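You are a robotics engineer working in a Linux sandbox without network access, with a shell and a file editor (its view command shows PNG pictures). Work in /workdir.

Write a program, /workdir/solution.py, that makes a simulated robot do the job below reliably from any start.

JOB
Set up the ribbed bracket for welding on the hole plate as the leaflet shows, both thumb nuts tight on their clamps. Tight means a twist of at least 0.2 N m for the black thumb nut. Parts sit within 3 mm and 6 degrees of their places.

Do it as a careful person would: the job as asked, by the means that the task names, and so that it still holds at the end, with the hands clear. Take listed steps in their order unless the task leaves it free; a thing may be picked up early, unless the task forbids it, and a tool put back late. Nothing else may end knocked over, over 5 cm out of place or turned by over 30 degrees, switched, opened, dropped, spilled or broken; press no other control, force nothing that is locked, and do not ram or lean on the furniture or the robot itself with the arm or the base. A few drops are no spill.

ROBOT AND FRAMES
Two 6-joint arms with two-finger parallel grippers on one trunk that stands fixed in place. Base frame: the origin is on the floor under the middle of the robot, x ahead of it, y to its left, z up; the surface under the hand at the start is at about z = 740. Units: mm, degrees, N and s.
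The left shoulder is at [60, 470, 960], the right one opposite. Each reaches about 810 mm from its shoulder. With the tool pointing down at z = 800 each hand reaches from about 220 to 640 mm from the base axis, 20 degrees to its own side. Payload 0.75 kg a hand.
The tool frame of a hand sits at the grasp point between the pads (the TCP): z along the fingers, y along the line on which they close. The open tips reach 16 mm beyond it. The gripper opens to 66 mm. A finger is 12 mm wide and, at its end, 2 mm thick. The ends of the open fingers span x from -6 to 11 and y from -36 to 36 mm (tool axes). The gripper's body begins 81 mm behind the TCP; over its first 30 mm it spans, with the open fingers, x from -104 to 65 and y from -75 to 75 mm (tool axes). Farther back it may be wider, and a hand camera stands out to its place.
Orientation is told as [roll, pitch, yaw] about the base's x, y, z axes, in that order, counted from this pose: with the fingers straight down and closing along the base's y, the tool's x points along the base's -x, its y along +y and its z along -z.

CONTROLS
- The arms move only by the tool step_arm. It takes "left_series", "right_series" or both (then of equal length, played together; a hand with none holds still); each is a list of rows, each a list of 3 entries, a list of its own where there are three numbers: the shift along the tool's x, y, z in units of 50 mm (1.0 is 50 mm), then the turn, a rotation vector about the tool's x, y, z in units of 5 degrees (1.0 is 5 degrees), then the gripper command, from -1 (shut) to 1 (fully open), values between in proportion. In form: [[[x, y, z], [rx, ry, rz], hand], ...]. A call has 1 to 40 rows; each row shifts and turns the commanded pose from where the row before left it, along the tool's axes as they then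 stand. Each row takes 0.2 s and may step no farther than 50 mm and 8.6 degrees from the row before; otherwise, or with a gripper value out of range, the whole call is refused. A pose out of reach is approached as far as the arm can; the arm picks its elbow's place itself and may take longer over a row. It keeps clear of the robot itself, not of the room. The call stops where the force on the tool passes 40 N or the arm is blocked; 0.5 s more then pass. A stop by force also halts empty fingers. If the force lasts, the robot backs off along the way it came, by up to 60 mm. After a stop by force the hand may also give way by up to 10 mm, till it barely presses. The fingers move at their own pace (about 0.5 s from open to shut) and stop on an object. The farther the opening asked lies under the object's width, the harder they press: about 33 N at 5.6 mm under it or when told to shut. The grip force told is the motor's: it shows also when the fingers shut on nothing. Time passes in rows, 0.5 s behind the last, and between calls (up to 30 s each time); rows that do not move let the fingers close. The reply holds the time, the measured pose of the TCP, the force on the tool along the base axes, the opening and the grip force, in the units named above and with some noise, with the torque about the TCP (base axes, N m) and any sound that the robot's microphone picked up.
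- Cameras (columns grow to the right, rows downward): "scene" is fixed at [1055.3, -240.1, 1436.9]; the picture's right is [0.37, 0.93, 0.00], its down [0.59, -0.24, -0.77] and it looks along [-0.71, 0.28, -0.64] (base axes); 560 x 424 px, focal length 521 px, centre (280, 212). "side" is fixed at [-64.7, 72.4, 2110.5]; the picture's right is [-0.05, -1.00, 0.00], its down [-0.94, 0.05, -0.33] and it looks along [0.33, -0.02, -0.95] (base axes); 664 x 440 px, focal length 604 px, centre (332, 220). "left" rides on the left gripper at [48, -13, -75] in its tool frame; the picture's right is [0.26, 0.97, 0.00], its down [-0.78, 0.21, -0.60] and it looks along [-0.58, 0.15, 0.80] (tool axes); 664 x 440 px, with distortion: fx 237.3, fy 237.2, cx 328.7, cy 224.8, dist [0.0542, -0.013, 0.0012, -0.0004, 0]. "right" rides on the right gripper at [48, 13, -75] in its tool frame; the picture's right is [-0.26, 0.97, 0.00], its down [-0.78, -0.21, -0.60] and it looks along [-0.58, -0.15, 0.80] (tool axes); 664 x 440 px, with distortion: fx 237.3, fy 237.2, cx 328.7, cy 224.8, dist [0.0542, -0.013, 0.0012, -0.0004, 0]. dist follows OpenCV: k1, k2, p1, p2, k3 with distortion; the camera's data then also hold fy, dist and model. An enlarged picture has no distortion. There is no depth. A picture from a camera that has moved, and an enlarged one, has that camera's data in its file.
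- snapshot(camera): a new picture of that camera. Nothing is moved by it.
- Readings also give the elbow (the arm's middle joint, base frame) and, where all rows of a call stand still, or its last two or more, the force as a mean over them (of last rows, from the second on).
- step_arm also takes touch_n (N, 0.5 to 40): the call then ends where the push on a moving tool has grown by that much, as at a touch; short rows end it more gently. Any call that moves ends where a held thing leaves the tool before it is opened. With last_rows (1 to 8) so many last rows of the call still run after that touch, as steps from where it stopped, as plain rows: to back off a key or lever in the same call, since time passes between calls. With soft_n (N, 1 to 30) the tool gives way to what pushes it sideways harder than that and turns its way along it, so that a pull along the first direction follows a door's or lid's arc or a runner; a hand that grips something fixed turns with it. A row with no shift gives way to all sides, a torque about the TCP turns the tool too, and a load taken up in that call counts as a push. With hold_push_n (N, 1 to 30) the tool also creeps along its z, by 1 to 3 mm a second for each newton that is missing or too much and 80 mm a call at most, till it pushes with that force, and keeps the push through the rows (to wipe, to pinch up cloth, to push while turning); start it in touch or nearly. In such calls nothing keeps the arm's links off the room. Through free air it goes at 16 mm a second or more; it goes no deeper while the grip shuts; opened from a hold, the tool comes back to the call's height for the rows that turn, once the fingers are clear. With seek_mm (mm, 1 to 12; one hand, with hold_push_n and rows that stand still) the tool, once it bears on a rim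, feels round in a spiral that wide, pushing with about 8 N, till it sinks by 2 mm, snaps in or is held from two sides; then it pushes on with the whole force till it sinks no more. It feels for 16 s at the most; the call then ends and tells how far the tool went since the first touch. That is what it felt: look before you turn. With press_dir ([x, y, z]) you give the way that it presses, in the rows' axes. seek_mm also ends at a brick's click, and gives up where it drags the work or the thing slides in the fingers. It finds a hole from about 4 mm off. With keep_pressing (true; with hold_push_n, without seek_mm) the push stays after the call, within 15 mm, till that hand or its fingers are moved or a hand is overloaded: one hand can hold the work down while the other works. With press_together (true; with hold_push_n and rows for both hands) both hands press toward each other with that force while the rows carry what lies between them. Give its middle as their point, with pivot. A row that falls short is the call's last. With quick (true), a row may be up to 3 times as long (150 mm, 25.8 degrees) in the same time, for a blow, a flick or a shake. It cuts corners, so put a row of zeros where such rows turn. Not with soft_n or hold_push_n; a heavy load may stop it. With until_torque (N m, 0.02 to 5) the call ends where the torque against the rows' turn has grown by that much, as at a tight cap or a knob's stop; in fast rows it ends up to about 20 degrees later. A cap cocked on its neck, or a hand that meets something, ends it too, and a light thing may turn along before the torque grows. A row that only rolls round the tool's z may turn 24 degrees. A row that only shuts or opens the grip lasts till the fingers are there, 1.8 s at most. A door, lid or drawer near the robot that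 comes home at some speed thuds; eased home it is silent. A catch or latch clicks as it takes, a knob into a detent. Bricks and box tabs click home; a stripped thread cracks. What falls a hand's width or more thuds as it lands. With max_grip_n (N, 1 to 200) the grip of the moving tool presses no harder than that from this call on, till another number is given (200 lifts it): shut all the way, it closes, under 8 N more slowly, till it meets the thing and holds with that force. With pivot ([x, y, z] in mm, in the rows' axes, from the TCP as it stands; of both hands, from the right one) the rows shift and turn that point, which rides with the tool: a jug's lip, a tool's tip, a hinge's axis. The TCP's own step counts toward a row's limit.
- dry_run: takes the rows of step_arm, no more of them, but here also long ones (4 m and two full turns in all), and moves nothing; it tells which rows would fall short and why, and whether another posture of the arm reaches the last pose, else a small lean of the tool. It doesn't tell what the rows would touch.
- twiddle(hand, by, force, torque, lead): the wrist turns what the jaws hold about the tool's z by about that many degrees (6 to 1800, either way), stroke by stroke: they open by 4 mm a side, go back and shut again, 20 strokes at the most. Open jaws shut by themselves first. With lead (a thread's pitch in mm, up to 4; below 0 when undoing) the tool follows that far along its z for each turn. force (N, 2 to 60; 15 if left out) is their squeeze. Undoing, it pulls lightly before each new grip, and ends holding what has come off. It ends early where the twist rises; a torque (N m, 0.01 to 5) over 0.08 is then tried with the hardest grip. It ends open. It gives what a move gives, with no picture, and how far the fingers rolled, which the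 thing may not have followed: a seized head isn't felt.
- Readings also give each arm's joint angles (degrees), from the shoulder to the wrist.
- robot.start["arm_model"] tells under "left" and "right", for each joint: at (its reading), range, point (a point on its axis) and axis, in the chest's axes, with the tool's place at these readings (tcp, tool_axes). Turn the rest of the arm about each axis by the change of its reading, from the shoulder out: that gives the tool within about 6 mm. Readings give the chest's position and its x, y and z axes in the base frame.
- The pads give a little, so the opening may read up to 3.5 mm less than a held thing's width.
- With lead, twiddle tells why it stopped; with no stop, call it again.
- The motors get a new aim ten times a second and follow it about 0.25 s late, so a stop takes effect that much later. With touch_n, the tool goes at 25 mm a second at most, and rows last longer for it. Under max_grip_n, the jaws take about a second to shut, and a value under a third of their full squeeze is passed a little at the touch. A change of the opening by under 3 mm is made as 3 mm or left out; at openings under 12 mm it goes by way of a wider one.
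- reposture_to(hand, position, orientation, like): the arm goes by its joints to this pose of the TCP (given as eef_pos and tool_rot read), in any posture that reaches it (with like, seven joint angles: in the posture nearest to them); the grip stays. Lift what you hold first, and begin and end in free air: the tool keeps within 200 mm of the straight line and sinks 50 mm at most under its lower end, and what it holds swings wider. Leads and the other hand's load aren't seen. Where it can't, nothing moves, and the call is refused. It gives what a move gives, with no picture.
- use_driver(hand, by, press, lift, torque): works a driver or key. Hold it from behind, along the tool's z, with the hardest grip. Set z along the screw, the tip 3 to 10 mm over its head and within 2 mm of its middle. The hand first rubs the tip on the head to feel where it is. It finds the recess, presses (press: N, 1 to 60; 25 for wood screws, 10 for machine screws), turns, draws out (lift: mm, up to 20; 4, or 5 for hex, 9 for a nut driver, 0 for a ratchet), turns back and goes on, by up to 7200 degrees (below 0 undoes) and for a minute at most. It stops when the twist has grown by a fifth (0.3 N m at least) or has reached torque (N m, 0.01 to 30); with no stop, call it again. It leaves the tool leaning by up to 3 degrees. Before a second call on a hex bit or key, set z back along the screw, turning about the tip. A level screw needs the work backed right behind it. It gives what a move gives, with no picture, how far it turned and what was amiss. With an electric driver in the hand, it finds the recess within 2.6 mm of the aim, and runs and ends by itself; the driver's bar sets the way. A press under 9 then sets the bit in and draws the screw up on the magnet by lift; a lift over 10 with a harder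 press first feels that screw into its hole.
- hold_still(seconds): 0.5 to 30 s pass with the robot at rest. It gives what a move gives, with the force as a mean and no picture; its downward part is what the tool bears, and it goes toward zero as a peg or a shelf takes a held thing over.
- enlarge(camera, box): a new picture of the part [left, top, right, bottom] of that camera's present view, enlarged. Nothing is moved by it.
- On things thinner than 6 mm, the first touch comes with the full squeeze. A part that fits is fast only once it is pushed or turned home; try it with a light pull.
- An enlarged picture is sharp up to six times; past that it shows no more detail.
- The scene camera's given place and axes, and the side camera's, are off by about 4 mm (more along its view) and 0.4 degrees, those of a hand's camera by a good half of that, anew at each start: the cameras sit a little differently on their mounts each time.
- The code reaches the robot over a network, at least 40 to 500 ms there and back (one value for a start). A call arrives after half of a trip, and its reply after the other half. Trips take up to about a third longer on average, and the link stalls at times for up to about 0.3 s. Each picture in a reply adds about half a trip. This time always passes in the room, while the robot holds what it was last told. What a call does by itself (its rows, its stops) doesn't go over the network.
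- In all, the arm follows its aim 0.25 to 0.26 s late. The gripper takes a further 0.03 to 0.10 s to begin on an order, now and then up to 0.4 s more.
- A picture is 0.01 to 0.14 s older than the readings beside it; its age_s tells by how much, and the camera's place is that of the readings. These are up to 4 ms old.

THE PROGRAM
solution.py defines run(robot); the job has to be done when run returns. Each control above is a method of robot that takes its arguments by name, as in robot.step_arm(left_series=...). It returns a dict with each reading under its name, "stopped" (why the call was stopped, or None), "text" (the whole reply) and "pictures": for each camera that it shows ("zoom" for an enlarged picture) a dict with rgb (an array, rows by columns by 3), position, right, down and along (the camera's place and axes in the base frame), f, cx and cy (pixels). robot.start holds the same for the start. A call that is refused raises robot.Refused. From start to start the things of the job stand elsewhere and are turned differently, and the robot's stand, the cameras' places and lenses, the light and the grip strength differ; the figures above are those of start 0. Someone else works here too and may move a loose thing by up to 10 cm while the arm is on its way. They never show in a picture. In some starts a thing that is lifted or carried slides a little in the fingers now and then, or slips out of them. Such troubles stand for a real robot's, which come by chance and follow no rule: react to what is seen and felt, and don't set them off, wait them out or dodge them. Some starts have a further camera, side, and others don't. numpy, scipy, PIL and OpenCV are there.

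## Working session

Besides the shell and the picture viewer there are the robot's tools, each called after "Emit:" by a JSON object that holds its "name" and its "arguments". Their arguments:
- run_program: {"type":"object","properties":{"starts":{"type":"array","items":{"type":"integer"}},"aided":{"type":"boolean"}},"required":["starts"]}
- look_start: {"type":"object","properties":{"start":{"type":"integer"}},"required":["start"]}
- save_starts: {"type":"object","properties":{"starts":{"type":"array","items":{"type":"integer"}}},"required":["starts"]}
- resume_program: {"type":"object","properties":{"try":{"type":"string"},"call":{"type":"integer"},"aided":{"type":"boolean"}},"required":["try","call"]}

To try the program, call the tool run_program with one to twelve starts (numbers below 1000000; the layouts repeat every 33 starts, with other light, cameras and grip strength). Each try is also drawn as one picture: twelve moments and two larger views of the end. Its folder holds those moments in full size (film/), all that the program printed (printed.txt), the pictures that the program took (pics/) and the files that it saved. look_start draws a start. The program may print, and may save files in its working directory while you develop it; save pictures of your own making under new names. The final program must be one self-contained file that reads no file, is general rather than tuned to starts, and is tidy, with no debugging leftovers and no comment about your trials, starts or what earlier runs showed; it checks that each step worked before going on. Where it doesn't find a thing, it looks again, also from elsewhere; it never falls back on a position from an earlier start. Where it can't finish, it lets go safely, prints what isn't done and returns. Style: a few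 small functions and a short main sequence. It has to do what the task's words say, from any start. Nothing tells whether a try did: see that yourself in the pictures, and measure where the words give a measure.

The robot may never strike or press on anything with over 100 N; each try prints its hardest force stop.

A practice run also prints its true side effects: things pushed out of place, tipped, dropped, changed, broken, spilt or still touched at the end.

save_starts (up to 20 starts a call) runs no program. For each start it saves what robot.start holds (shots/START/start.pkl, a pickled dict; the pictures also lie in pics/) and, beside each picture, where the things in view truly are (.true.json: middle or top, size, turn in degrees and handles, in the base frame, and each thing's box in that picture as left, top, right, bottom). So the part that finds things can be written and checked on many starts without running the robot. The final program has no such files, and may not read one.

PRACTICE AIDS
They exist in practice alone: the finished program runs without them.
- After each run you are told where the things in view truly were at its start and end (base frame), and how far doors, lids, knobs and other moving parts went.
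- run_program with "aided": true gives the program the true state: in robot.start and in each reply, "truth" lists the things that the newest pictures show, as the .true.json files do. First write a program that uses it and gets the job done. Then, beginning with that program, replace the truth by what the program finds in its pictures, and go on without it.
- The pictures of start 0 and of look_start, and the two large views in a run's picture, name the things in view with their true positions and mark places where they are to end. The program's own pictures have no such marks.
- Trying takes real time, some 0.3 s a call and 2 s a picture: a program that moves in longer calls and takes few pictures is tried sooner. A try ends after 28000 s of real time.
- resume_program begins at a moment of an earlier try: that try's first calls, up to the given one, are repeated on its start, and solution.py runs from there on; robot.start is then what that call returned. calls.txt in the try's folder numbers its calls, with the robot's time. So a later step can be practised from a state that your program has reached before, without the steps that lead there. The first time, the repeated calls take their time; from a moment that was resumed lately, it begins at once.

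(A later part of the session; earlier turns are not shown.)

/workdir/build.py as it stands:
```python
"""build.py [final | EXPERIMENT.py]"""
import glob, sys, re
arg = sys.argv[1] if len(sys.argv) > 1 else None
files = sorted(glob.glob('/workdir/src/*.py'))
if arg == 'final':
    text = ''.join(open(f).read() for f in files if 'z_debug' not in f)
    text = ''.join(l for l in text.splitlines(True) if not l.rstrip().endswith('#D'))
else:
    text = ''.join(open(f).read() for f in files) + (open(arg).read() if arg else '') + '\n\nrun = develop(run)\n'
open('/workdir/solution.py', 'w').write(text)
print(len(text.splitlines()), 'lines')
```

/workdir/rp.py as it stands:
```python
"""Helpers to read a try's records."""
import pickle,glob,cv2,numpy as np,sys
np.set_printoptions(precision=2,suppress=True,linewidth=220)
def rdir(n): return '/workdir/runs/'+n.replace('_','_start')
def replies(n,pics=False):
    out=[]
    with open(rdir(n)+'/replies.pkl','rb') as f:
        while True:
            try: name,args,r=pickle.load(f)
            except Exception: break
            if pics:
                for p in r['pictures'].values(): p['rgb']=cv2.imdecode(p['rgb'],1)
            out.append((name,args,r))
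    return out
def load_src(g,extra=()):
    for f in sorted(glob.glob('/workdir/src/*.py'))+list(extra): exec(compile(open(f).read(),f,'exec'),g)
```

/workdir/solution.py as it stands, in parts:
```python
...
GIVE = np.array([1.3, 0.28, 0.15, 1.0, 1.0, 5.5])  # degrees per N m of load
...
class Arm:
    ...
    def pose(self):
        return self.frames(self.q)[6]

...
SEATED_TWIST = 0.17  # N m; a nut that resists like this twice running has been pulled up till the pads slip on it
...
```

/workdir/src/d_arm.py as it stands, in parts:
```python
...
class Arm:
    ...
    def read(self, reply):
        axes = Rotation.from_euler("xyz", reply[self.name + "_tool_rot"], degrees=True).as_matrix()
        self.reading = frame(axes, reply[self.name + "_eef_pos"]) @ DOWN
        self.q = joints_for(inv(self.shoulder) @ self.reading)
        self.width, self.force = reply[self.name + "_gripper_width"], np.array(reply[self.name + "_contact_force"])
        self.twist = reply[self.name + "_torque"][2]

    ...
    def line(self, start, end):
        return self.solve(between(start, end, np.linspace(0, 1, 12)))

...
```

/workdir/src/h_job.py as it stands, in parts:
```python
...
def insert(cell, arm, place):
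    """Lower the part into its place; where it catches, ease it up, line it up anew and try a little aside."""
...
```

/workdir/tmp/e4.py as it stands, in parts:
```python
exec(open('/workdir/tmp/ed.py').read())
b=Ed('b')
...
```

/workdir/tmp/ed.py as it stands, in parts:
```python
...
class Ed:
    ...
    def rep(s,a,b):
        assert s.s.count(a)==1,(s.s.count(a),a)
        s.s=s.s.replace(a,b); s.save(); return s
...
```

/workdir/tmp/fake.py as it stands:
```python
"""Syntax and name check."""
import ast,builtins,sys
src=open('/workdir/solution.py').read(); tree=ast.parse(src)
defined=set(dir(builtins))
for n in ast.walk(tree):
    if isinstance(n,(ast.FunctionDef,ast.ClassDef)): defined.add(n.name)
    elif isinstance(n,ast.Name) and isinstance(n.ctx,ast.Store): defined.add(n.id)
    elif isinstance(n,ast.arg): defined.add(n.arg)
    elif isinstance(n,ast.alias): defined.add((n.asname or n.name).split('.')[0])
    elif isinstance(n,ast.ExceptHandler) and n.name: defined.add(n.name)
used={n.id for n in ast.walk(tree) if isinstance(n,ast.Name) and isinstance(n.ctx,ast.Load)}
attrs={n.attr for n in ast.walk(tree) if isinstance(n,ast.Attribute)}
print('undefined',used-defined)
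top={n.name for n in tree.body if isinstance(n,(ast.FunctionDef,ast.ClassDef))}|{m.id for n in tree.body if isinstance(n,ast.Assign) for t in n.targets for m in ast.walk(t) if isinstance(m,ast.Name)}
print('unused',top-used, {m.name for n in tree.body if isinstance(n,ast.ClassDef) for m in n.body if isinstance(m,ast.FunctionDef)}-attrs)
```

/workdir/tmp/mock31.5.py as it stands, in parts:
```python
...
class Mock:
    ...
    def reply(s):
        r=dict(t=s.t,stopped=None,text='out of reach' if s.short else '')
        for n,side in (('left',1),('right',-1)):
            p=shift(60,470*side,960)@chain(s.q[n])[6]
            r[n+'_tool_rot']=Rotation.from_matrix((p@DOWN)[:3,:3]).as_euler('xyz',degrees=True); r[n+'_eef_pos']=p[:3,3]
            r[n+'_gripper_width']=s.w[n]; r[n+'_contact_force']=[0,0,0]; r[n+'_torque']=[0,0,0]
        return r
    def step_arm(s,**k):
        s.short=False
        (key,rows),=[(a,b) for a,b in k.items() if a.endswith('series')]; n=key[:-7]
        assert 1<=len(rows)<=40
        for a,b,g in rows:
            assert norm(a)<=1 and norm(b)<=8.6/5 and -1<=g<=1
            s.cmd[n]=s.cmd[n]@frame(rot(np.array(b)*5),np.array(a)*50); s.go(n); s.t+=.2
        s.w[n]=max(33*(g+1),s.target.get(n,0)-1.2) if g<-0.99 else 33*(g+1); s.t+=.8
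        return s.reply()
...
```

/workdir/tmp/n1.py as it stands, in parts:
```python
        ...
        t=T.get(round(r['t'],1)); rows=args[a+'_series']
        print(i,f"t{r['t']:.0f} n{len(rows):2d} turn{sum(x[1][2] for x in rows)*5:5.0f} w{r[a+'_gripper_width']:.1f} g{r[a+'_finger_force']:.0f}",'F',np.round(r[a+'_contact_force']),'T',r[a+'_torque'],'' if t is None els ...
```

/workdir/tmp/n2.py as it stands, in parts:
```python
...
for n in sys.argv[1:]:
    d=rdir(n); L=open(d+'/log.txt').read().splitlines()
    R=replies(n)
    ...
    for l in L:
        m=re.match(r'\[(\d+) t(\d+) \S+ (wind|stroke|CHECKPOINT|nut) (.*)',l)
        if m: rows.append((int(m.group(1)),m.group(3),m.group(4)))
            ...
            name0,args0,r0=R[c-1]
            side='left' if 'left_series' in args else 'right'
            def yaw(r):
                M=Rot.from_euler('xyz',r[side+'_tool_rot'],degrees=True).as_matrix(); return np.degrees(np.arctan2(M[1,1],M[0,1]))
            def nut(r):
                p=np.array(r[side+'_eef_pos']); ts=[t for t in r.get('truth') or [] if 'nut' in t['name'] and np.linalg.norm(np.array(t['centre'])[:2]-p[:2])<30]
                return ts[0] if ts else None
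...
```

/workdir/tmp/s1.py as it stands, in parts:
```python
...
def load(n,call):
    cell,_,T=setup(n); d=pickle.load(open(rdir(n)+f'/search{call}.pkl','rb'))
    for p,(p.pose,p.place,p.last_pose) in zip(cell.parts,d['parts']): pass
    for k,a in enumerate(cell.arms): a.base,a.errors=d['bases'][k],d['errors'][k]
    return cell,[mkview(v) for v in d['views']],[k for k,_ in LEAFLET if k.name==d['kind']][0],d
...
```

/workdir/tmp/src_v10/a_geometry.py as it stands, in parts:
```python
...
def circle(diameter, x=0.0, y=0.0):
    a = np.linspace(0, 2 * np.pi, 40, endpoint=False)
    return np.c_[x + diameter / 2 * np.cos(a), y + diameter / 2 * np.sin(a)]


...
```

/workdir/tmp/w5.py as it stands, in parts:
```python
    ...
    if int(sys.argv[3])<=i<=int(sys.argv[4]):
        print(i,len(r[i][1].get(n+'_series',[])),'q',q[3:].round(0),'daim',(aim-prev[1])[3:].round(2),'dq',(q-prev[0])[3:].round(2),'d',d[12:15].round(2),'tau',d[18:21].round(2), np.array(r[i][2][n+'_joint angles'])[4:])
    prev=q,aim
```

```bash
cd /workdir && export OMP_NUM_THREADS=1; cat > tmp/n3.py <<'E'
import sys; sys.path.insert(0,'/workdir')
from rp import *
import re,os
from scipy.spatial.transform import Rotation as Rot
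data=[]
for d in sorted(glob.glob('/workdir/runs/03[0-3]_start*')+glob.glob('/workdir/runs/02[6-9]_start*')):
    if not os.path.exists(d+'/log.txt') or not os.path.exists(d+'/replies.pkl'): continue
    n=os.path.basename(d).replace('_start','_')
    L=open(d+'/log.txt').read().splitlines()
    if not any(' wind ' in l for l in L): continue
    R=replies(n); k=0; st=0
    for l in L:
        m=re.match(r'\[(\d+) t(\d+) \S+ (wind|stroke|CHECKPOINT) (.*)',l)
        if not m: continue
        c,kind,t=int(m.group(1)),m.group(3),m.group(4)
        if kind=='CHECKPOINT': k+=1
        if kind=='stroke': st+=1
        if kind!='wind' or c>=len(R): continue
        name,args,r=R[c]
        if name!='step_arm': continue
        side='left' if 'left_series' in args else 'right'
        def M(r): return Rot.from_euler('xyz',r[side+'_tool_rot'],degrees=True).as_matrix()
        def yaw(r): return np.degrees(np.arctan2(M(r)[1,1],M(r)[0,1]))
        def nut(r):
            p=np.array(r[side+'_eef_pos']); ts=[t for t in r.get('truth') or [] if 'nut' in t['name'] and np.linalg.norm(np.array(t['centre'])[:2]-p[:2])<30]
            return ts[0] if ts else None
        j=c-1
        while side+'_tool_rot' not in R[j][2]: j-=1
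        r0=R[j][2]; a,b=nut(r0),nut(r)
        hand=(yaw(r0)-yaw(r))%360
        nt=((a['yaw']-b['yaw'])+30)%360-30 if a and b and a.get('yaw') is not None and b.get('yaw') is not None else np.nan
        T=np.array(r[side+'_torque'])
        data.append(dict(run=n,k=k,st=st,c=c,g=float(t.split()[0]),tz=T[2],t6=T@M(r)[:,2],hand=hand,nut=nt,z=b['centre'][2] if b else np.nan,lean=np.degrees(np.arccos(M(r)[2,2])),q=r[side+'_joint angles'],F=r[side+'_contact_force'],side=side,grip=r[side+'_finger_force'],w=r[side+'_gripper_width'],text=r['text']))
    print(n,len(data),flush=True)
pickle.dump(data,open('/workdir/tmp/twists.pkl','wb'))
E
timeout 560 python3 tmp/n3.py 2>&1 | tail -3
```

```text
033_76 1635
033_78 1675
033_79 1724
```

```bash
cd /workdir && export OMP_NUM_THREADS=1; cat > tmp/n4.py <<'E'
import pickle,numpy as np,itertools
np.set_printoptions(precision=2,suppress=True,linewidth=220)
D=pickle.load(open('/workdir/tmp/twists.pkl','rb'))
print(D[5]['text'])
free=[d for d in D if abs(d['nut']-d['hand'])<1.6]
slip=[d for d in D if d['hand']-d['nut']>8 and d['z']==794]
for name,S in (('free',free),('slip',slip)):
    print(name,len(S))
    for key in ('g','tz','t6'):
        v=np.array([d[key] for d in S]); print('  ',key,np.percentile(v,[0,1,5,25,50,75,95,99,100]))
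    v=np.array([(d['g']+d['t6'])/2 for d in S]); print('   mix',np.percentile(v,[0,1,5,25,50,75,95,99,100]))
    print('   corr',np.corrcoef([[d['g'],d['t6']] for d in S],rowvar=False)[0,1], 'lean',np.percentile([d['lean'] for d in S],[5,50,95]))
import matplotlib; matplotlib.use('Agg'); import matplotlib.pyplot as plt
f,a=plt.subplots(1,3,figsize=(18,6))
for S,c in ((free,'b'),(slip,'r')):
    a[0].plot([d['g'] for d in S],[d['t6'] for d in S],c+'.',ms=3)
    a[1].plot([d['q'][6] for d in S],[d['t6'] for d in S],c+'.',ms=3)
    a[2].plot([d['q'][6] for d in S],[d['g'] for d in S],c+'.',ms=3)
plt.savefig('/workdir/tmp/tw.png',dpi=70)
E
python3 tmp/n4.py
```

```text
t: 573.9
left_eef_pos: [305.0, 469.9, 1039.4]
left_tool_rot: [-0.3, -0.4, 0.1]
left_contact_force: [-0.2, -0.3, -0.4]
left_torque: [0.0, 0.02, 0.0]
left_gripper_width: 65.6
left_finger_force: 0.0
left_joint angles: [-0.3, -21.6, 0.0, 115.7, 0.3, 85.6, -0.2]
left_elbow: [4.9, 470.1, 1261.0]
right_eef_pos: [538.6, -257.3, 811.9]
right_tool_rot: [-2.8, 1.7, -137.0]
right_contact_force: [9.8, 3.2, -0.5]
right_torque: [0.12, -0.09, 0.04]
right_gripper_width: 26.5
right_finger_force: 27.3
right_joint angles: [22.7, 43.3, 0.0, 71.6, 3.6, 64.5, 158.1]
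right_elbow: [290.0, -373.9, 1138.0]
right joints allow a turn about the tool's z of: [10.0, -330.0]
chest position: [0.2, -0.1, 960.1]
chest axes: [[1.0, 0.0, 0.0], [0.0, 1.0, 0.0], [0.0, 0.0, 1.0]]
free 1171
   g [-0.32 -0.14 -0.06  0.02  0.06  0.1   0.16  0.25  0.47]
   tz [-0.21 -0.05 -0.03  0.03  0.08  0.12  0.17  0.25  0.32]
   t6 [-0.26 -0.19 -0.13 -0.05  0.01  0.06  0.11  0.15  0.32]
   mix [-0.27 -0.15 -0.08 -0.01  0.03  0.07  0.12  0.18  0.39]
   corr 0.5334321760217193 lean [ 2.12 10.82 38.34]
slip 85
   g [0.06 0.12 0.15 0.23 0.3  0.41 0.49 0.53 0.55]
   tz [0.04 0.11 0.14 0.21 0.28 0.34 0.45 0.54 0.55]
   t6 [0.02 0.03 0.05 0.13 0.2  0.29 0.42 0.49 0.5 ]
   mix [0.07 0.08 0.12 0.19 0.25 0.34 0.43 0.52 0.52]
   corr 0.7918019941708633 lean [ 2.07 10.23 35.46]Traceback (most recent call last):
  File "/workdir/tmp/n4.py", line 13, in <module>
    import matplotlib; matplotlib.use('Agg'); import matplotlib.pyplot as plt
    ^^^^^^^^^^^^^^^^^
ModuleNotFoundError: No module named 'matplotlib'
```

View /workdir/tmp/tw.png

```text
The path /workdir/tmp/tw.png does not exist. Please provide a valid path.
```

```bash
cd /workdir && export OMP_NUM_THREADS=1; cat > tmp/n5.py <<'E'
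import pickle,numpy as np,itertools,cv2
np.set_printoptions(precision=2,suppress=True,linewidth=220)
D=pickle.load(open('/workdir/tmp/twists.pkl','rb'))
pts=[]
for key,G in itertools.groupby(D,key=lambda d:(d['run'],d['k'])):
    G=list(G)
    if G[-1]['z']!=794 or np.isnan([d['nut'] for d in G[-4:]]).any(): continue
    rem=np.cumsum([0]+[d['nut'] for d in G[::-1]])[:-1][::-1]
    base=np.median([(d['g']+d['tz'])/2 for d in G[-10:-3]] or [0.07])
    s=f"{key[0]} grip{G[-1]['grip']:.0f} lean{G[-1]['lean']:.0f} base{base:.2f} "
    for d,r in list(zip(G,rem))[-3:]:
        s+=f"| rem{r:.0f} slip{d['hand']-d['nut']:.0f} {(d['g']+d['tz'])/2-base:.2f} "
    for d,r in list(zip(G,rem))[-5:]: pts.append((r,d['hand']-d['nut'],(d['g']+d['tz'])/2-base))
    print(s)
pts=np.array(pts)
im=np.full((600,900,3),255,np.uint8)
for y in (0,.1,.2,.3,.4,.5): cv2.line(im,(0,int(500-y*900)),(900,int(500-y*900)),(200,200,200)); cv2.putText(im,str(y),(0,int(500-y*900)),0,.5,(0,0,0))
for x in range(0,80,10): cv2.line(im,(60+x*10,0),(60+x*10,600),(200,200,200)); cv2.putText(im,str(x),(60+x*10,590),0,.5,(0,0,0))
for r,s,t in pts: cv2.circle(im,(int(60+r*10+np.random.randn()*2),int(500-t*900)),3,(255,0,0) if s<3.5 else (0,0,255),-1)
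cv2.imwrite('/workdir/tmp/tw.png',im)
E
python3 tmp/n5.py
```

```text
026_1 grip26 lean3 base0.07 | rem19 slip-0 0.06 | rem1 slip21 0.32 | rem0 slip39 0.35 
026_1 grip28 lean33 base0.06 | rem1 slip35 0.11 | rem0 slip33 0.33 | rem0 slip35 0.14 
026_10 grip33 lean10 base0.04 | rem41 slip0 -0.01 | rem2 slip4 0.37 | rem0 slip43 0.39 
026_10 grip33 lean3 base0.10 | rem24 slip0 -0.06 | rem0 slip14 0.20 | rem0 slip39 0.28 
026_14 grip33 lean41 base0.10 | rem75 slip1 -0.16 | rem35 slip-1 0.07 | rem0 slip0 0.02 
026_14 grip33 lean20 base0.10 | rem46 slip1 -0.06 | rem0 slip7 0.30 | rem0 slip49 0.13 
026_4 grip30 lean34 base0.10 | rem36 slip-1 -0.06 | rem5 slip6 0.23 | rem0 slip39 0.20 
026_5 grip33 lean10 base0.05 | rem45 slip1 0.01 | rem6 slip9 0.29 | rem0 slip40 0.20 
026_5 grip33 lean2 base0.10 | rem72 slip1 -0.03 | rem32 slip-0 0.02 | rem0 slip7 0.21 
026_6 grip30 lean10 base0.05 | rem54 slip-0 -0.09 | rem11 slip1 0.23 | rem0 slip32 0.26 
026_6 grip30 lean3 base0.06 | rem38 slip0 -0.05 | rem5 slip5 0.18 | rem0 slip34 0.36 
026_7 grip33 lean11 base0.04 | rem40 slip-0 -0.01 | rem1 slip4 0.40 | rem0 slip43 0.13 
026_7 grip33 lean2 base0.04 | rem44 slip-0 0.10 | rem9 slip4 0.21 | rem0 slip30 0.40 
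026_8 grip33 lean30 base0.04 | rem42 slip1 0.04 | rem8 slip6 0.19 | rem0 slip33 0.33 
026_8 grip33 lean7 base0.07 | rem18 slip-0 0.02 | rem2 slip22 0.32 | rem0 slip39 0.10 
027_14 grip33 lean41 base0.09 | rem1 slip32 0.15 | rem0 slip39 0.21 | rem0 slip34 0.15 
032_29 grip33 lean13 base0.05 | rem48 slip-0 -0.05 | rem10 slip1 0.19 | rem0 slip29 0.50 
032_29 grip33 lean2 base0.04 | rem52 slip-0 0.00 | rem13 slip0 0.17 | rem0 slip26 0.44 
032_30 grip22 lean14 base0.09 | rem43 slip1 0.05 | rem9 slip-1 0.08 | rem0 slip31 0.17 
032_30 grip22 lean1 base0.04 | rem35 slip-0 0.04 | rem2 slip6 0.15 | rem0 slip37 0.18 
032_32 grip33 lean3 base0.03 | rem51 slip0 0.06 | rem12 slip-0 0.26 | rem0 slip26 0.35 
032_32 grip33 lean32 base0.04 | rem53 slip1 0.06 | rem14 slip1 0.15 | rem0 slip31 0.31 
032_35 grip33 lean16 base0.06 | rem20 slip-0 0.00 | rem3 slip21 0.33 | rem0 slip38 0.23 
032_35 grip34 lean26 base0.04 | rem66 slip-0 0.04 | rem12 slip-0 0.20 | rem0 slip42 0.21 
032_47 grip33 lean19 base0.09 | rem87 slip0 -0.01 | rem38 slip1 0.01 | rem0 slip16 0.21 
032_53 grip25 lean4 base0.07 | rem36 slip0 0.00 | rem0 slip2 0.32 | rem0 slip34 0.14 
032_53 grip25 lean15 base0.07 | rem14 slip1 0.02 | rem0 slip35 0.20 | rem0 slip48 0.30 
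032_55 grip33 lean25 base0.05 | rem41 slip0 0.04 | rem5 slip5 0.19 | rem0 slip39 0.34 
032_55 grip33 lean2 base0.06 | rem32 slip1 0.02 | rem5 slip11 0.33 | rem0 slip36 0.21 
032_58 grip23 lean4 base0.06 | rem42 slip0 0.01 | rem5 slip2 0.17 | rem0 slip35 0.13 
032_58 grip23 lean20 base0.02 | rem17 slip1 0.08 | rem0 slip32 0.24 | rem0 slip48 0.31 
032_61 grip24 lean9 base0.04 | rem16 slip1 0.03 | rem0 slip28 0.19 | rem0 slip38 0.17 
032_61 grip24 lean2 base0.07 | rem44 slip0 0.03 | rem5 slip-0 0.22 | rem0 slip29 0.21 
033_31 grip27 lean11 base0.04 | rem45 slip-0 0.04 | rem3 slip1 0.35 | rem0 slip42 0.28 
033_31 grip27 lean3 base0.08 | rem35 slip0 -0.02 | rem2 slip5 0.34 | rem0 slip37 0.14 
033_66 grip33 lean10 base0.08 | rem62 slip-0 -0.02 | rem18 slip0 0.07 | rem0 slip25 0.35 
033_66 grip33 lean2 base0.04 | rem24 slip-0 0.05 | rem3 slip18 0.25 | rem0 slip36 0.36 
033_69 grip33 lean7 base0.05 | rem45 slip1 -0.02 | rem6 slip10 0.16 | rem0 slip38 0.25 
033_69 grip32 lean7 base0.09 | rem40 slip0 -0.04 | rem6 slip10 0.16 | rem0 slip38 0.24 
033_70 grip32 lean5 base0.07 | rem47 slip1 0.10 | rem9 slip2 0.22 | rem0 slip29 0.17 
033_70 grip32 lean34 base0.03 | rem1 slip44 0.21 | rem0 slip37 0.19 | rem0 slip44 0.24 
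033_71 grip25 lean11 base0.04 | rem53 slip-0 0.05 | rem10 slip1 0.15 | rem0 slip40 0.12 
033_71 grip24 lean2 base0.07 | rem45 slip-0 -0.02 | rem7 slip1 0.22 | rem0 slip32 0.18 
033_72 grip33 lean11 base0.05 | rem38 slip-0 -0.01 | rem2 slip8 0.28 | rem0 slip40 0.39 
033_72 grip33 lean3 base0.04 | rem43 slip-0 0.03 | rem8 slip4 0.24 | rem0 slip30 0.47 
033_73 grip33 lean10 base0.04 | rem53 slip0 0.00 | rem10 slip1 0.17 | rem0 slip34 0.17 
033_73 grip33 lean2 base0.09 | rem43 slip0 -0.07 | rem8 slip4 0.13 | rem0 slip31 0.26 
033_74 grip26 lean28 base0.07 | rem24 slip1 -0.04 | rem3 slip19 0.07 | rem0 slip32 0.17 
033_74 grip26 lean7 base0.08 | rem17 slip1 0.08 | rem0 slip23 0.12 | rem0 slip39 0.14 
033_75 grip32 lean6 base0.04 | rem16 slip0 0.08 | rem1 slip34 0.19 | rem0 slip44 0.26 
033_75 grip32 lean2 base0.02 | rem5 slip14 0.12 | rem1 slip36 0.19 | rem0 slip39 0.28 
033_76 grip23 lean10 base0.05 | rem46 slip1 0.03 | rem4 slip2 0.22 | rem0 slip41 0.27 
033_76 grip24 lean5 base0.07 | rem39 slip-0 0.00 | rem4 slip4 0.21 | rem0 slip36 0.15 
033_78 grip33 lean8 base0.05 | rem15 slip-0 0.07 | rem1 slip25 0.22 | rem0 slip37 0.25 
033_78 grip33 lean6 base0.09 | rem60 slip-0 0.04 | rem16 slip1 0.10 | rem0 slip23 0.26 
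033_79 grip33 lean19 base0.02 | rem60 slip-0 0.02 | rem11 slip1 0.20 | rem0 slip43 0.50 
033_79 grip33 lean3 base0.09 | rem29 slip0 -0.07 | rem4 slip13 0.33 | rem0 slip38 0.10 
```

View /workdir/tmp/tw.png

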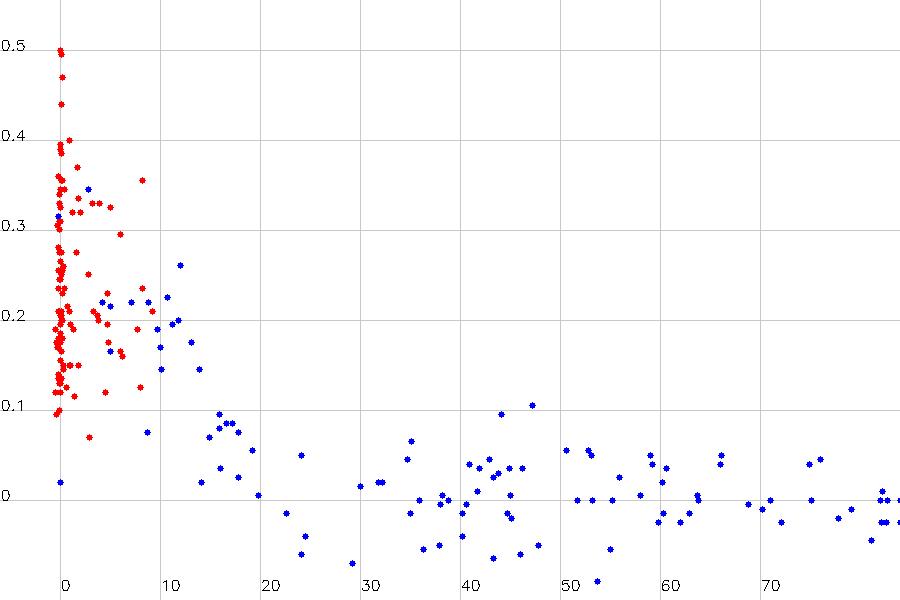

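```bash
cd /workdir && export OMP_NUM_THREADS=1; cat > tmp/n6.py <<'E'
import pickle,numpy as np,itertools
np.set_printoptions(precision=3,suppress=True,linewidth=220)
D=pickle.load(open('/workdir/tmp/twists.pkl','rb'))
feats={'g':lambda d:d['g'],'tz':lambda d:d['tz'],'mix':lambda d:(d['g']+d['tz'])/2,'mix3':lambda d:(d['g']+d['tz']+d['t6'])/3}
for name,f in feats.items():
    free={n:[] for n in (1,2,3,4)}; freemin={n:[] for n in (2,3,4)}; slip=[]; per=[]
    for key,G in itertools.groupby(D,key=lambda d:(d['run'],d['k'])):
        G=list(G)
        if np.isnan([d['nut'] for d in G]).any(): continue
        rem=np.cumsum([0]+[d['nut'] for d in G[::-1]])[:-1][::-1]
        seated=G[-1]['hand']-G[-1]['nut']>5
        v=np.array([f(d) for d in G]); isfree=(rem>21)|(not seated)
        for i in range(len(G)):
            if not G[i]['z']<=796: continue
            for n in free:
                if i>=n-1 and isfree[i-n+1:i+1].all():
                    free[n].append((v[i-n+1:i+1].mean(),key[0]))
                    if n>1: freemin[n].append((v[i-n+1:i+1].min(),key[0]))
        if seated and G[-1]['z']==794:
            s=v[rem<8]; slip+=list(s); per.append(s.mean())
    print(name,'slip',np.percentile(slip,[0,2,5,10,25,50]),'per nut',np.sort(per)[:6])
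    for n in free: print('   mean',n,len(free[n]),[f'{a:.3f} {b}' for a,b in sorted(free[n])[-5:]])
    for n in freemin: print('   min',n,[f'{a:.3f} {b}' for a,b in sorted(freemin[n])[-5:]])
E
python3 tmp/n6.py
```

```text
g slip [0.06 0.14 0.16 0.2  0.24 0.3 ] per nut [0.173 0.2   0.217 0.22  0.223 0.224]
   mean 1 735 ['0.240 026_4', '0.250 026_4', '0.260 026_14', '0.280 026_4', '0.380 032_47']
   mean 2 735 ['0.180 032_47', '0.205 032_47', '0.210 026_4', '0.230 026_14', '0.265 032_47']
   mean 3 734 ['0.177 027_14', '0.177 032_47', '0.183 026_4', '0.197 026_4', '0.210 032_47']
   mean 4 733 ['0.158 026_4', '0.158 026_4', '0.160 032_47', '0.165 026_14', '0.167 026_4']
   min 2 ['0.160 033_31', '0.160 033_73', '0.170 026_4', '0.190 032_47', '0.200 026_14']
   min 3 ['0.120 033_79', '0.130 032_30', '0.130 032_47', '0.130 033_79', '0.140 033_31']
   min 4 ['0.120 033_73', '0.120 033_73', '0.120 033_79', '0.120 033_79', '0.120 033_79']
tz slip [0.04 0.13 0.15 0.16 0.21 0.28] per nut [0.125 0.13  0.155 0.17  0.175 0.19 ]
   mean 1 735 ['0.200 033_70', '0.210 026_14', '0.210 026_4', '0.210 026_4', '0.230 033_70']
   mean 2 735 ['0.175 033_70', '0.180 033_70', '0.190 026_4', '0.190 033_70', '0.210 027_14']
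   mean 3 734 ['0.177 033_70', '0.177 033_70', '0.180 026_4', '0.187 027_14', '0.190 027_14']
   mean 4 733 ['0.175 027_14', '0.177 026_4', '0.178 027_14', '0.180 032_32', '0.182 033_70']
   min 2 ['0.160 033_70', '0.160 033_70', '0.170 026_4', '0.170 033_70', '0.190 027_14']
   min 3 ['0.150 026_4', '0.150 027_14', '0.150 032_32', '0.160 033_70', '0.160 033_70']
   min 4 ['0.130 027_14', '0.140 027_14', '0.140 033_70', '0.150 032_32', '0.160 033_70']
mix slip [0.14  0.15  0.175 0.195 0.23  0.29 ] per nut [0.165 0.193 0.203 0.21  0.212 0.214]
   mean 1 735 ['0.170 033_70', '0.170 033_70', '0.175 026_14', '0.180 026_14', '0.195 032_47']
   mean 2 735 ['0.143 026_14', '0.145 033_70', '0.148 032_53', '0.150 033_70', '0.165 032_47']
   mean 3 734 ['0.130 033_70', '0.132 033_31', '0.133 033_70', '0.138 032_47', '0.142 033_70']
   mean 4 733 ['0.121 032_47', '0.121 033_70', '0.134 026_4', '0.137 026_4', '0.143 033_70']
   min 2 ['0.130 032_47', '0.135 032_47', '0.135 033_31', '0.135 033_70', '0.145 032_53']
   min 3 ['0.110 033_79', '0.115 032_47', '0.120 033_70', '0.120 033_70', '0.120 033_31']
   min 4 ['0.095 026_4', '0.100 027_14', '0.100 033_79', '0.110 033_79', '0.120 033_70']
mix3 slip [0.108 0.137 0.147 0.169 0.199 0.257] per nut [0.15  0.155 0.16  0.181 0.188 0.191]
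   mean 1 735 ['0.143 032_53', '0.143 026_10', '0.147 032_53', '0.150 033_70', '0.165 026_14']
   mean 2 735 ['0.122 026_10', '0.125 033_31', '0.126 033_31', '0.128 026_10', '0.145 032_53']
   mean 3 734 ['0.110 033_31', '0.113 026_10', '0.114 032_32', '0.116 032_53', '0.122 033_31']
   mean 4 733 ['0.111 033_31', '0.112 026_5', '0.112 032_32', '0.114 026_4', '0.115 033_70']
   min 2 ['0.115 026_5', '0.115 033_31', '0.116 033_76', '0.116 033_31', '0.143 032_53']
   min 3 ['0.094 032_32', '0.099 033_79', '0.101 026_6', '0.102 033_79', '0.115 033_31']
   min 4 ['0.087 033_70', '0.088 033_79', '0.088 033_79', '0.094 032_32', '0.099 033_79']
```

```bash
cd /workdir && grep -n "twist" src/*.py && cat tmp/ed.py && grep -n "torque" tmp/mock2.py
```

```text
src/d_arm.py:150:        self.twist = reply[self.name + "_torque"][2]
src/h_job.py:302:def wind(arm, tools, pieces, twists):
src/h_job.py:303:    """Turn the held nut through the poses, piece by piece, and add the twists felt; it ends early when the nut is seated."""
src/h_job.py:308:            twists.append((path[-1, 5] - arm.q[5]) / GIVE[5] / -arm.pose[2, 2])
src/h_job.py:309:            note("wind", twists[-1], arm.twist, arm.width, gap(piece[-1], arm.pose))  #D
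src/h_job.py:310:            if min(twists[-2:]) > SEATED_TWIST:
src/h_job.py:330:    part, (stroke, at), twists = arm.part, stroke_of(cell, arm, place), [0]
src/h_job.py:335:        near = height < 2.2 or twists[-1] > SEATED_TWIST
src/h_job.py:336:        wind(arm, shift(0, 0, height - 1) @ stroke[at:], max(2, len(stroke) // 8) if near else 1, twists)
src/h_job.py:341:        note("stroke", height, degrees, np.array(twists[-3:]))  #D
src/h_job.py:346:        part.tight = min(twists[-2:]) > SEATED_TWIST and height < 2
src/h_job.py:349:        if min(twists[-5:]) > SEATED_TWIST:
"""Small helper for editing the sources."""
class Ed:
    def __init__(s,name):
        import glob
        s.p=glob.glob(f'/workdir/src/{name}*')[0]; s.s=open(s.p).read()
    def rep(s,a,b):
        assert s.s.count(a)==1,(s.s.count(a),a)
        s.s=s.s.replace(a,b); s.save(); return s
    def cut(s,a,b,new):
        assert s.s.count(a)==1,(s.s.count(a),a)
        i=s.s.index(a); j=s.s.index(b,i+1) if b else len(s.s)
        s.s=s.s[:i]+new+s.s[j:]; s.save(); return s
    def save(s): open(s.p,'w').write(s.s)
19:        o=joints_for(inv(arm.shoulder)@s.cmd[n]); own,load=torques(o,arm.load)
28:            r[n+'_gripper_width']=s.w[n]; r[n+'_contact_force']=[0,0,0]; r[n+'_torque']=[0,0,0]
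```

```bash
cd /workdir && cat tmp/mock2.py; sed -n 285,356p src/h_job.py; sed -n 1985,2167p solution.py
```

```text
"""Runs the job on a mock robot with perfect sight, to catch plain errors. mock.py START [MISHAP_RATE]"""
import os,sys
os.environ['OMP_NUM_THREADS']='1'
exec(open('/workdir/tmp/p1.py').read().split("if __name__")[0])
VERB=int(os.environ.get('V',0))
def note(what,*a):
    if what in ('plan','leg','MISHAP','GAVE UP','RECOVERY FAILED','nut','tow','SETBACK') or VERB: print(f'{ROBOT.t:.0f}',what,*[np.round(x,1) if isinstance(x,(float,np.ndarray)) else x for x in a if not isinstance(x,(list,Fit,View))])
def trace(*a): pass
def truth(k): return ""
def checkpoint(*a): pass
class Mock:
    Refused=KeyError
    def __init__(s,start):
        s.start=start; s.t=0; s.cmd={}; s.q={}; s.w={'left':66,'right':66}; s.target={}; s.cell=None; s.turned=0
        for n,side in (('left',1),('right',-1)):
            s.q[n]=PARKED.copy(); s.cmd[n]=shift(60,470*side,960)@chain(PARKED)[6]
    def go(s,n):
        arm=[a for a in s.cell.arms if a.name==n][0]
        o=joints_for(inv(arm.shoulder)@s.cmd[n]); own,load=torques(o,arm.load)
        bal=o+SAG*own+GIVE*load; fr=FRICTION+FRICTION_RISE*abs(own+load)
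        s.q[n]=s.q[n].clip(bal-fr,bal+fr)
        s.short|= o[1]>-8.8 or o[2]<1
    def reply(s):
        r=dict(t=s.t,stopped=None,text='out of reach' if s.short else '')
        for n,side in (('left',1),('right',-1)):
            p=shift(60,470*side,960)@chain(s.q[n])[6]
            r[n+'_tool_rot']=Rotation.from_matrix((p@DOWN)[:3,:3]).as_euler('xyz',degrees=True); r[n+'_eef_pos']=p[:3,3]
            r[n+'_gripper_width']=s.w[n]; r[n+'_contact_force']=[0,0,0]; r[n+'_torque']=[0,0,0]
        return r
    def step_arm(s,**k):
        s.short=False
        (key,rows),=[(a,b) for a,b in k.items() if a.endswith('series')]; n=key[:-7]
        assert 1<=len(rows)<=40
        for a,b,g in rows:
            assert norm(a)<=1 and norm(b)<=8.6/5 and -1<=g<=1
            s.cmd[n]=s.cmd[n]@frame(rot(np.array(b)*5),np.array(a)*50); s.go(n); s.t+=.2
        s.w[n]=max(33*(g+1),s.target.get(n,0)-1.2) if g<-0.99 else 33*(g+1); s.t+=.8
        return s.reply()
    def reposture_to(s,hand,position,orientation,like):
        s.short=False
        s.cmd[hand]=frame(Rotation.from_euler('xyz',orientation,degrees=True).as_matrix(),position)@DOWN; s.go(hand); s.t+=2
        return s.reply()
class FakeView:
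    def __init__(s,pose): s.pose=pose
rng=np.random.default_rng(0); RATE=float(sys.argv[2]) if len(sys.argv)>2 else 0
TIPS=[]
def fit(view,bodies,about,spread,others=()):
    if abs(spread[4,4]-12)<1e-6 and os.environ.get('TIP'):
        TIPS.append(1)
        if len(TIPS)==2: print('tipping'); return Fit(about,spread,np.r_[0,0,0,0,1.5,0],score=0.6,count=200)
        if len(TIPS)==4: print('falling'); return Fit(about,spread,score=0.2,count=200)
    return Fit(about,spread,score=0.9 if rng.random()>RATE else 0.1,count=200)
Cell.look=lambda s,arm,points: FakeView(arm.pose@arm.mount)
Arm.register=lambda *a,**k: True
def sightings(cell,kind,views,area,apart,least,hints=()):
    for p in cell.parts:
        if p.kind is kind and p.pose is None: yield 0.6,p.last_pose
real_take=take_hold
def take_hold(cell,arm,part,grasp,tool):
    ROBOT.target[arm.name]=grasp.width; real_take(cell,arm,part,grasp,tool)
real_look=look_at_place
def look_at_place(cell,arm,part,place):
    real_look(cell,arm,part,place)
    if part.kind is NUT: part.pose=part.pose.copy(); part.pose[2,3]=max(21,part.pose[2,3]-2)
real_wind=wind
def wind(arm,tools,pieces,twists):
    real_wind(arm,tools,pieces,[-9]*3); twists+=[0.3,0.3] if arm.part.pose[2,3]<21.5 else [0]
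real_sink=sink
def sink(arm,place,end,most):
    ok=real_sink(arm,place,end,most); arm.move(tool_over(arm,place,end),6,free=False); return ok
real_set=set_down
def set_down(cell,arm,tool):
    part=arm.part; pose=tool@arm.hold; real_set(cell,arm,tool); part.pose=pose
real_tow=tow
def tow(cell,part,arm,*a):
    ROBOT.target[arm.name]=0; real_tow(cell,part,arm,*a)
wake_up=survey=lambda cell: None
calibrate=lambda cell,arm: None
RealCell=RealCell
real_screw0=real_screw
def screw(cell,arm,place,degrees):
    part=arm.part; let_go(arm); withdraw(arm); part.pose=place; part.tight=True
for s in sys.argv[1].split(','):
    cell=truecell(int(s)); ROBOT=Mock(cell.robot.start); ROBOT.cell=cell; ROBOT.short=False
    cell.robot=ROBOT
    for a in cell.arms: a.robot=ROBOT; a.read(ROBOT.reply())
    for a in cell.arms: a.reposture(PARKED)
    Cell=lambda robot: cell
    t=time.process_time(); DEV['robot']=None; run(ROBOT); Cell=RealCell
    print('START',s,'sim time',round(ROBOT.t),'cpu',round(time.process_time()-t),'left',[p.kind.name for p in cell.parts if p.place is None])

# ---------------------------------------------------------------- the thumb nuts

SEATED_TWIST = 0.17  # N m; a nut that resists like this twice running has been pulled up till the pads slip on it


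def stroke_of(cell, arm, place):
    """The longest clockwise turn about the stud through the tool's pose: poses 5 degrees apart, and the present one's index."""
    tools, middle = place @ turn(2, np.arange(300, -301, -5)) @ inv(place) @ tool_over(arm, place, 0), 60
    costs, elbow = tool_costs(arm, tools, arm.grasp.opening, cell.relief(arm.part)), arm.solve(tools)[:, 2]
    barred = np.flatnonzero(np.r_[True, (costs > min(costs[middle], 8) + 3) | (elbow < min(elbow[middle] - 4, 42)), True]) - 1
    first, last = barred[barred < middle].max() + 1, barred[barred > middle].min()
    if last - first < 6:
        raise Mishap("the hand has no room to turn the thumb nut")
    return tools[first:last], middle - first


def wind(arm, tools, pieces, twists):
    """Turn the held nut through the poses, piece by piece, and add the twists felt; it ends early when the nut is seated."""
    with suppress(Halt):
        for piece in np.array_split(tools, min(pieces, len(tools))):
            path = paced(np.vstack([arm.q, arm.solve(piece)]), 30)
            arm.lead(path, press=1.5)
            twists.append((path[-1, 5] - arm.q[5]) / GIVE[5] / -arm.pose[2, 2])
            note("wind", twists[-1], arm.twist, arm.width, gap(piece[-1], arm.pose))  #D
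            if min(twists[-2:]) > SEATED_TWIST:
                break


def swing_back(arm, part, tools):
    """Take the open fingers back round the nut through the poses, and grip it anew."""
    path = paced(np.vstack([arm.q, arm.solve(tools)]), 30)
    stirred = arm.stirred(path)
    try:
        arm.lead(path)
        arm.learn(path[-1], stirred)
    except Halt:
        arm.follow(paced(path[norm(path - arm.q, axis=1).argmin() - len(path) - 1:], 10))
    arm.settle(tools[-1], TIP[None], 3, 2.5)
    arm.grip(0)
    arm.take_part(part, inv(arm.pose) @ part.pose)


def screw(cell, arm, place, degrees):
    """Turn the held nut down its stud stroke by stroke, by so many degrees or till it is tight; then let go."""
    part, (stroke, at), twists = arm.part, stroke_of(cell, arm, place), [0]
    height, arm.load = min(height_over(arm, place), NUT.entry), 0.0
    arm.move(shift(0, 0, height - 5) @ stroke[at], 4, free=False)
    note("nut", height_over(arm, place), len(stroke), at, gap(shift(0, 0, height) @ stroke[at], arm.pose))  #D
    while True:
        near = height < 2.2 or twists[-1] > SEATED_TWIST
        wind(arm, shift(0, 0, height - 1) @ stroke[at:], max(2, len(stroke) // 8) if near else 1, twists)
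        degrees, at, reached = degrees - 5 * (len(stroke) - at), 0, norm(stroke[:, :3, 1] - arm.pose[:3, 1], axis=1).argmin()
        let_go(arm)
        look_at_place(cell, arm, part, shift(0, 0, height) @ place)
        height = part.pose[2, 3] - place[2, 3]
        note("stroke", height, degrees, np.array(twists[-3:]))  #D
        if height < -3:
            part.pose = part.pose @ FLIPS[NUT][0]
        if not engaged(part, place):
            raise Mishap("the thumb nut is not properly on its stud")
        part.tight = min(twists[-2:]) > SEATED_TWIST and height < 2
        if part.tight or degrees <= 0:
            break
        if min(twists[-5:]) > SEATED_TWIST:
            raise Mishap("the thumb nut sticks on its stud")
        swing_back(arm, part, shift(0, 0, height) @ stroke[reached::-1])
    withdraw(arm)
    arm.in_step = False


# ---------------------------------------------------------------- the job
    arm = min(cell.arms, key=lambda arm: arm.stretch(spot))
    arm.opening = OPEN
    return arm


def inspect(cell, part):
    """Look closely at a part from some open side; at a sheet from its face, or in the rack from above."""
    arm, relief, side = free_arm_near(cell, part.middle), cell.relief(part), np.r_[circle(1.2)[RANDOM.integers(40)], 0]
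    if part.kind in (WEB, RIB):
        side = part.pose[:3, 1] * [0.8, 0.8, 0] * (not in_rack(part.kind, part.pose))

    def dislike(rays, q):
        sight = part.middle - rays[:, None] * np.arange(20, 100, 10)[:, None]
        askew = np.minimum(angle(rays, unit(side - UP)), angle(rays, unit(-side - UP)))
        return askew / 8 + 4 * (relief.height(sight) > sight[..., 2]).any(1)
    if cell.go_and_look(arm, part.middle[None], np.array([150, 200, 260]) + part.kind.shape.radius, dislike):
        look_closely(cell, arm, part)


def search_views(cell, part):
    """Views of the area around where a lost part was last, and then of the whole table."""
    views = []
    if part.last_pose is not None:
        spot = apply(part.last_pose, part.kind.shape.middle) * [1, 1, 0]
        arm, area = free_arm_near(cell, spot), np.c_[outline(300, 300, 0, *spot[:2]), np.zeros(4)]
        ways = (0, 0, -1), (0.5, 0, -1), (0, -0.5 * arm.side, -1)
        views += filter(None, (cell.go_and_look(arm, area, (320, 390, 460), looking_along(way)) for way in ways))
        yield views, area[[2, 0], :2].clip(*TABLE_AREA)
    yield views + [view for arm in cell.arms for view in survey_views(cell, arm)], TABLE_AREA


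def search(cell, part, place):
    """Find a lost part; what is not seen clearly, or seems to be in its place already, has to bear a close look."""
    hints = [pose for pose in (place, part.last_pose) if pose is not None]
    for views, area in search_views(cell, part):
        for apart, least in PASSES[1:]:
            for score, part.pose in itertools.islice(sightings(cell, part.kind, views, area, apart, least, hints), 3):
                if score < 0.55 or part.kind is RIB or engaged(part, place):
                    with suppress(Mishap):
                        inspect(cell, part)
                if part.pose is not None:
                    return
    cell.phantoms.pop(part.kind, None)
    raise Mishap(f"a {part.kind.name} is not to be found")


def pick_up(cell, part, place, arms, side=0):
    """Take a part with one of the arms; one that is on its mate already is worked home from there."""
    leg, tool = plan_pick(cell, part, place, arms, side)
    if not leg.arm:
        if not engaged(part, place):
            cell.rule_out(part)
        raise Mishap(f"no hand can take the {part.kind.name}")
    take_hold(cell, leg.arm, part, leg.grasp, tool)
    if part.kind is NUT and engaged(part, place):
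        screw(cell, leg.arm, place, 3000)
    elif engaged(part, place) and part.failures % 4:
        leg.arm.load = part.kind.mass
        seat(cell, leg.arm, place)
    else:
        lift(cell, leg.arm)


def carry_on(cell, arm, place):
    """Take the held part one leg further on its way to its place."""
    part, leg = arm.part, plan_carry(cell, arm, place)
    if not leg.arm:
        raise Mishap(f"the {part.kind.name} cannot be brought to its place")
    if leg.then == "set down":
        set_down(cell, arm, leg.end)
    elif leg.then == "hand over":
        cell.travel(arm, leg.end)
        watch(cell, arm)
        pick_up(cell, part, place, [arm.other], side=-np.sign(inv(arm.hold)[0, 3]))
    else:
        cell.travel(arm, shift(0, 0, part.kind.entry + 14) @ leg.end)
        if part.kind is NUT:
            line_up(cell, arm, place, NUT.entry + 5)
            screw(cell, arm, place, 200)
        else:
            seat(cell, arm, place)


def straight_down(cell, arm):
    """The pose of the tool that leaves the held part as low as it gets where it is."""
    corners = apply(arm.pose @ arm.hold, arm.part.kind.shape.corners)
    points = np.vstack([corners, apply(arm.pose, gripper_skin(arm.grasp.opening))])
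    return shift(0, 0, (cell.relief(arm.part).height(points, 2) - points[:, 2]).max() + 3) @ arm.pose


def recover(cell, give_up_hold):
    """After a mishap, get both hands clear of things; a part that is given up goes on a free spot, or else straight down."""
    for arm in sorted(cell.arms, key=lambda arm: arm.load):
        with suppress(Mishap):
            if arm.part and not arm.load:
                let_go(arm)
            cell.rise(arm)
            if arm.part and give_up_hold:
                leg = plan_carry(cell, arm, None)
                set_down(cell, arm, leg.end if leg.arm else straight_down(cell, arm))


def has_arrived(cell, part, place):
    if place is None:
        return not hemmed_in(cell, part)
    return part.tight if part.kind is NUT else sits(part, place)


def bring(cell, part, place):
    """Get a part into its place, or with no place out into the open, whatever happens on the way."""
    trouble = "it takes too many steps"
    for _ in range(30):
        holder = next((arm for arm in cell.arms if arm.part is part), None)
        part.ground()
        try:
            if holder:
                carry_on(cell, holder, place)
            elif part.pose is None:
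                search(cell, part, place)
            elif has_arrived(cell, part, place):
                return
            elif not engaged(part, place) and (plan := plan_tow(cell, part)):
                tow(cell, part, *plan)
            else:
                pick_up(cell, part, place, cell.arms)
        except Mishap as mishap:
            part.failures, trouble = part.failures + 1, mishap
            if part.failures > MOST_FAILURES:
                break
            recover(cell, give_up_hold=part.failures % (6 if part.kind.name in RACK_SLOTS else 2) == 0)
    raise Mishap(f"a {part.kind.name} could not be fitted: {trouble}")


def install(cell, kind, place):
    """Fit a part of the kind in the place, taking the parts from right to left as the places are."""
    spare = [part for part in cell.parts if part.kind is kind and part.place is None]
    part = min(spare, key=lambda part: np.inf if part.pose is None else part.middle[1])
    bring(cell, part, place)
    part.place, part.pose = place, part.pose if kind is CLAMP else nearest_twin(kind, place, part.pose)


def prepare(cell):
    """Learn the arms, find all parts, and fetch the small ones that the bracket would hem in."""
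    wake_up(cell)
    for arm in cell.arms:
        calibrate(cell, arm)
    survey(cell)
    for part in cell.lying():
        if part.kind in (CLAMP, NUT, BOSS):
            bring(cell, part, None)


def vacant(cell, kind, places):
    """The places of a step that are yet to be filled; the ribs begin where an arm reaches best, and so is steadiest."""
    places = [place for place in places if not any(part.place is place for part in cell.parts)]
    return sorted(places, key=lambda place: min(arm.stretch(place[:3, 3]) for arm in cell.arms)) if kind is RIB else places


def build(cell):
    """Fit the parts in the leaflet's order; after a setback, go back to the part that was upset."""
    for _ in range(4):
        with suppress(Setback):
            for kind, places in LEAFLET:
                for place in vacant(cell, kind, places):
                    install(cell, kind, place)
            return
        recover(cell, give_up_hold=True)
    raise Mishap("the web does not stay upright")


def run(robot):
    cell = Cell(robot)
    try:
        prepare(cell)
        build(cell)
    except Mishap as mishap:
        print(f"Stopped, as {mishap}. Not fitted:", ", ".join(part.kind.name for part in cell.parts if part.place is None))
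        recover(cell, give_up_hold=True)
    for arm in cell.arms:
        with suppress(Mishap):
            if arm.part:
                set_down(cell, arm, straight_down(cell, arm))
            cell.park(arm)
```

```bash
cd /workdir && cp -r src tmp/src_v11 && python3 - <<'E'
exec(open('/workdir/tmp/ed.py').read())
e=Ed('h')
e.rep('''SEATED_TWIST = 0.17  # N m; a nut that resists like this twice running has been pulled up till the pads slip on it
''','''SEATED_TWIST = 0.14  # N m; more than this stays on the wrist when the pads, at their hardest, have slipped on a nut


def resists(twists, times):
    """Whether the nut has withstood so many turns running; one or two may be the wrist's own friction."""
    return min(twists[-times:]) > SEATED_TWIST
''')
e.rep('''            twists.append((path[-1, 5] - arm.q[5]) / GIVE[5] / -arm.pose[2, 2])
''','''            by_lag = (path[-1, 5] - arm.q[5]) / GIVE[5] / -arm.pose[2, 2]
            twists.append((by_lag + arm.twist) / 2)
''')
e.rep('''            if min(twists[-2:]) > SEATED_TWIST:
                break''','''            if resists(twists, 4):
                break''')
e.rep('near = height < 2.2 or twists[-1] > SEATED_TWIST','near = height < 2.2 or resists(twists, 1)')
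e.rep('part.tight = min(twists[-2:]) > SEATED_TWIST and height < 2','part.tight = resists(twists, 4) and height < 2')
e.rep('        if min(twists[-5:]) > SEATED_TWIST:\n','        if resists(twists, 7):\n')
E
sed -i 's/twists+=\[0.3,0.3\]/twists+=[0.3]*4/' tmp/mock2.py
python3 build.py final && python3 tmp/fake.py 2>&1 | tail -3; grep -n "resists\|by_lag" solution.py; export OMP_NUM_THREADS=1; (timeout 300 python3 tmp/mock2.py 3 2>&1 | tail -3)
```

```text
2173 lines
undefined set()
unused {'run'} {'__init__'}
1907:def resists(twists, times):
1929:            by_lag = (path[-1, 5] - arm.q[5]) / GIVE[5] / -arm.pose[2, 2]
1930:            twists.append((by_lag + arm.twist) / 2)
1931:            if resists(twists, 4):
1955:        near = height < 2.2 or resists(twists, 1)
1965:        part.tight = resists(twists, 4) and height < 2
1968:        if resists(twists, 7):
678 plan weld boss 4.6 ('right', 'fit', array([ 0. ,  0. , 11.5]), 22, 45, 45)
698 leg weld boss 2.1 fit
START 3 sim time 726 cpu 23 left []
```

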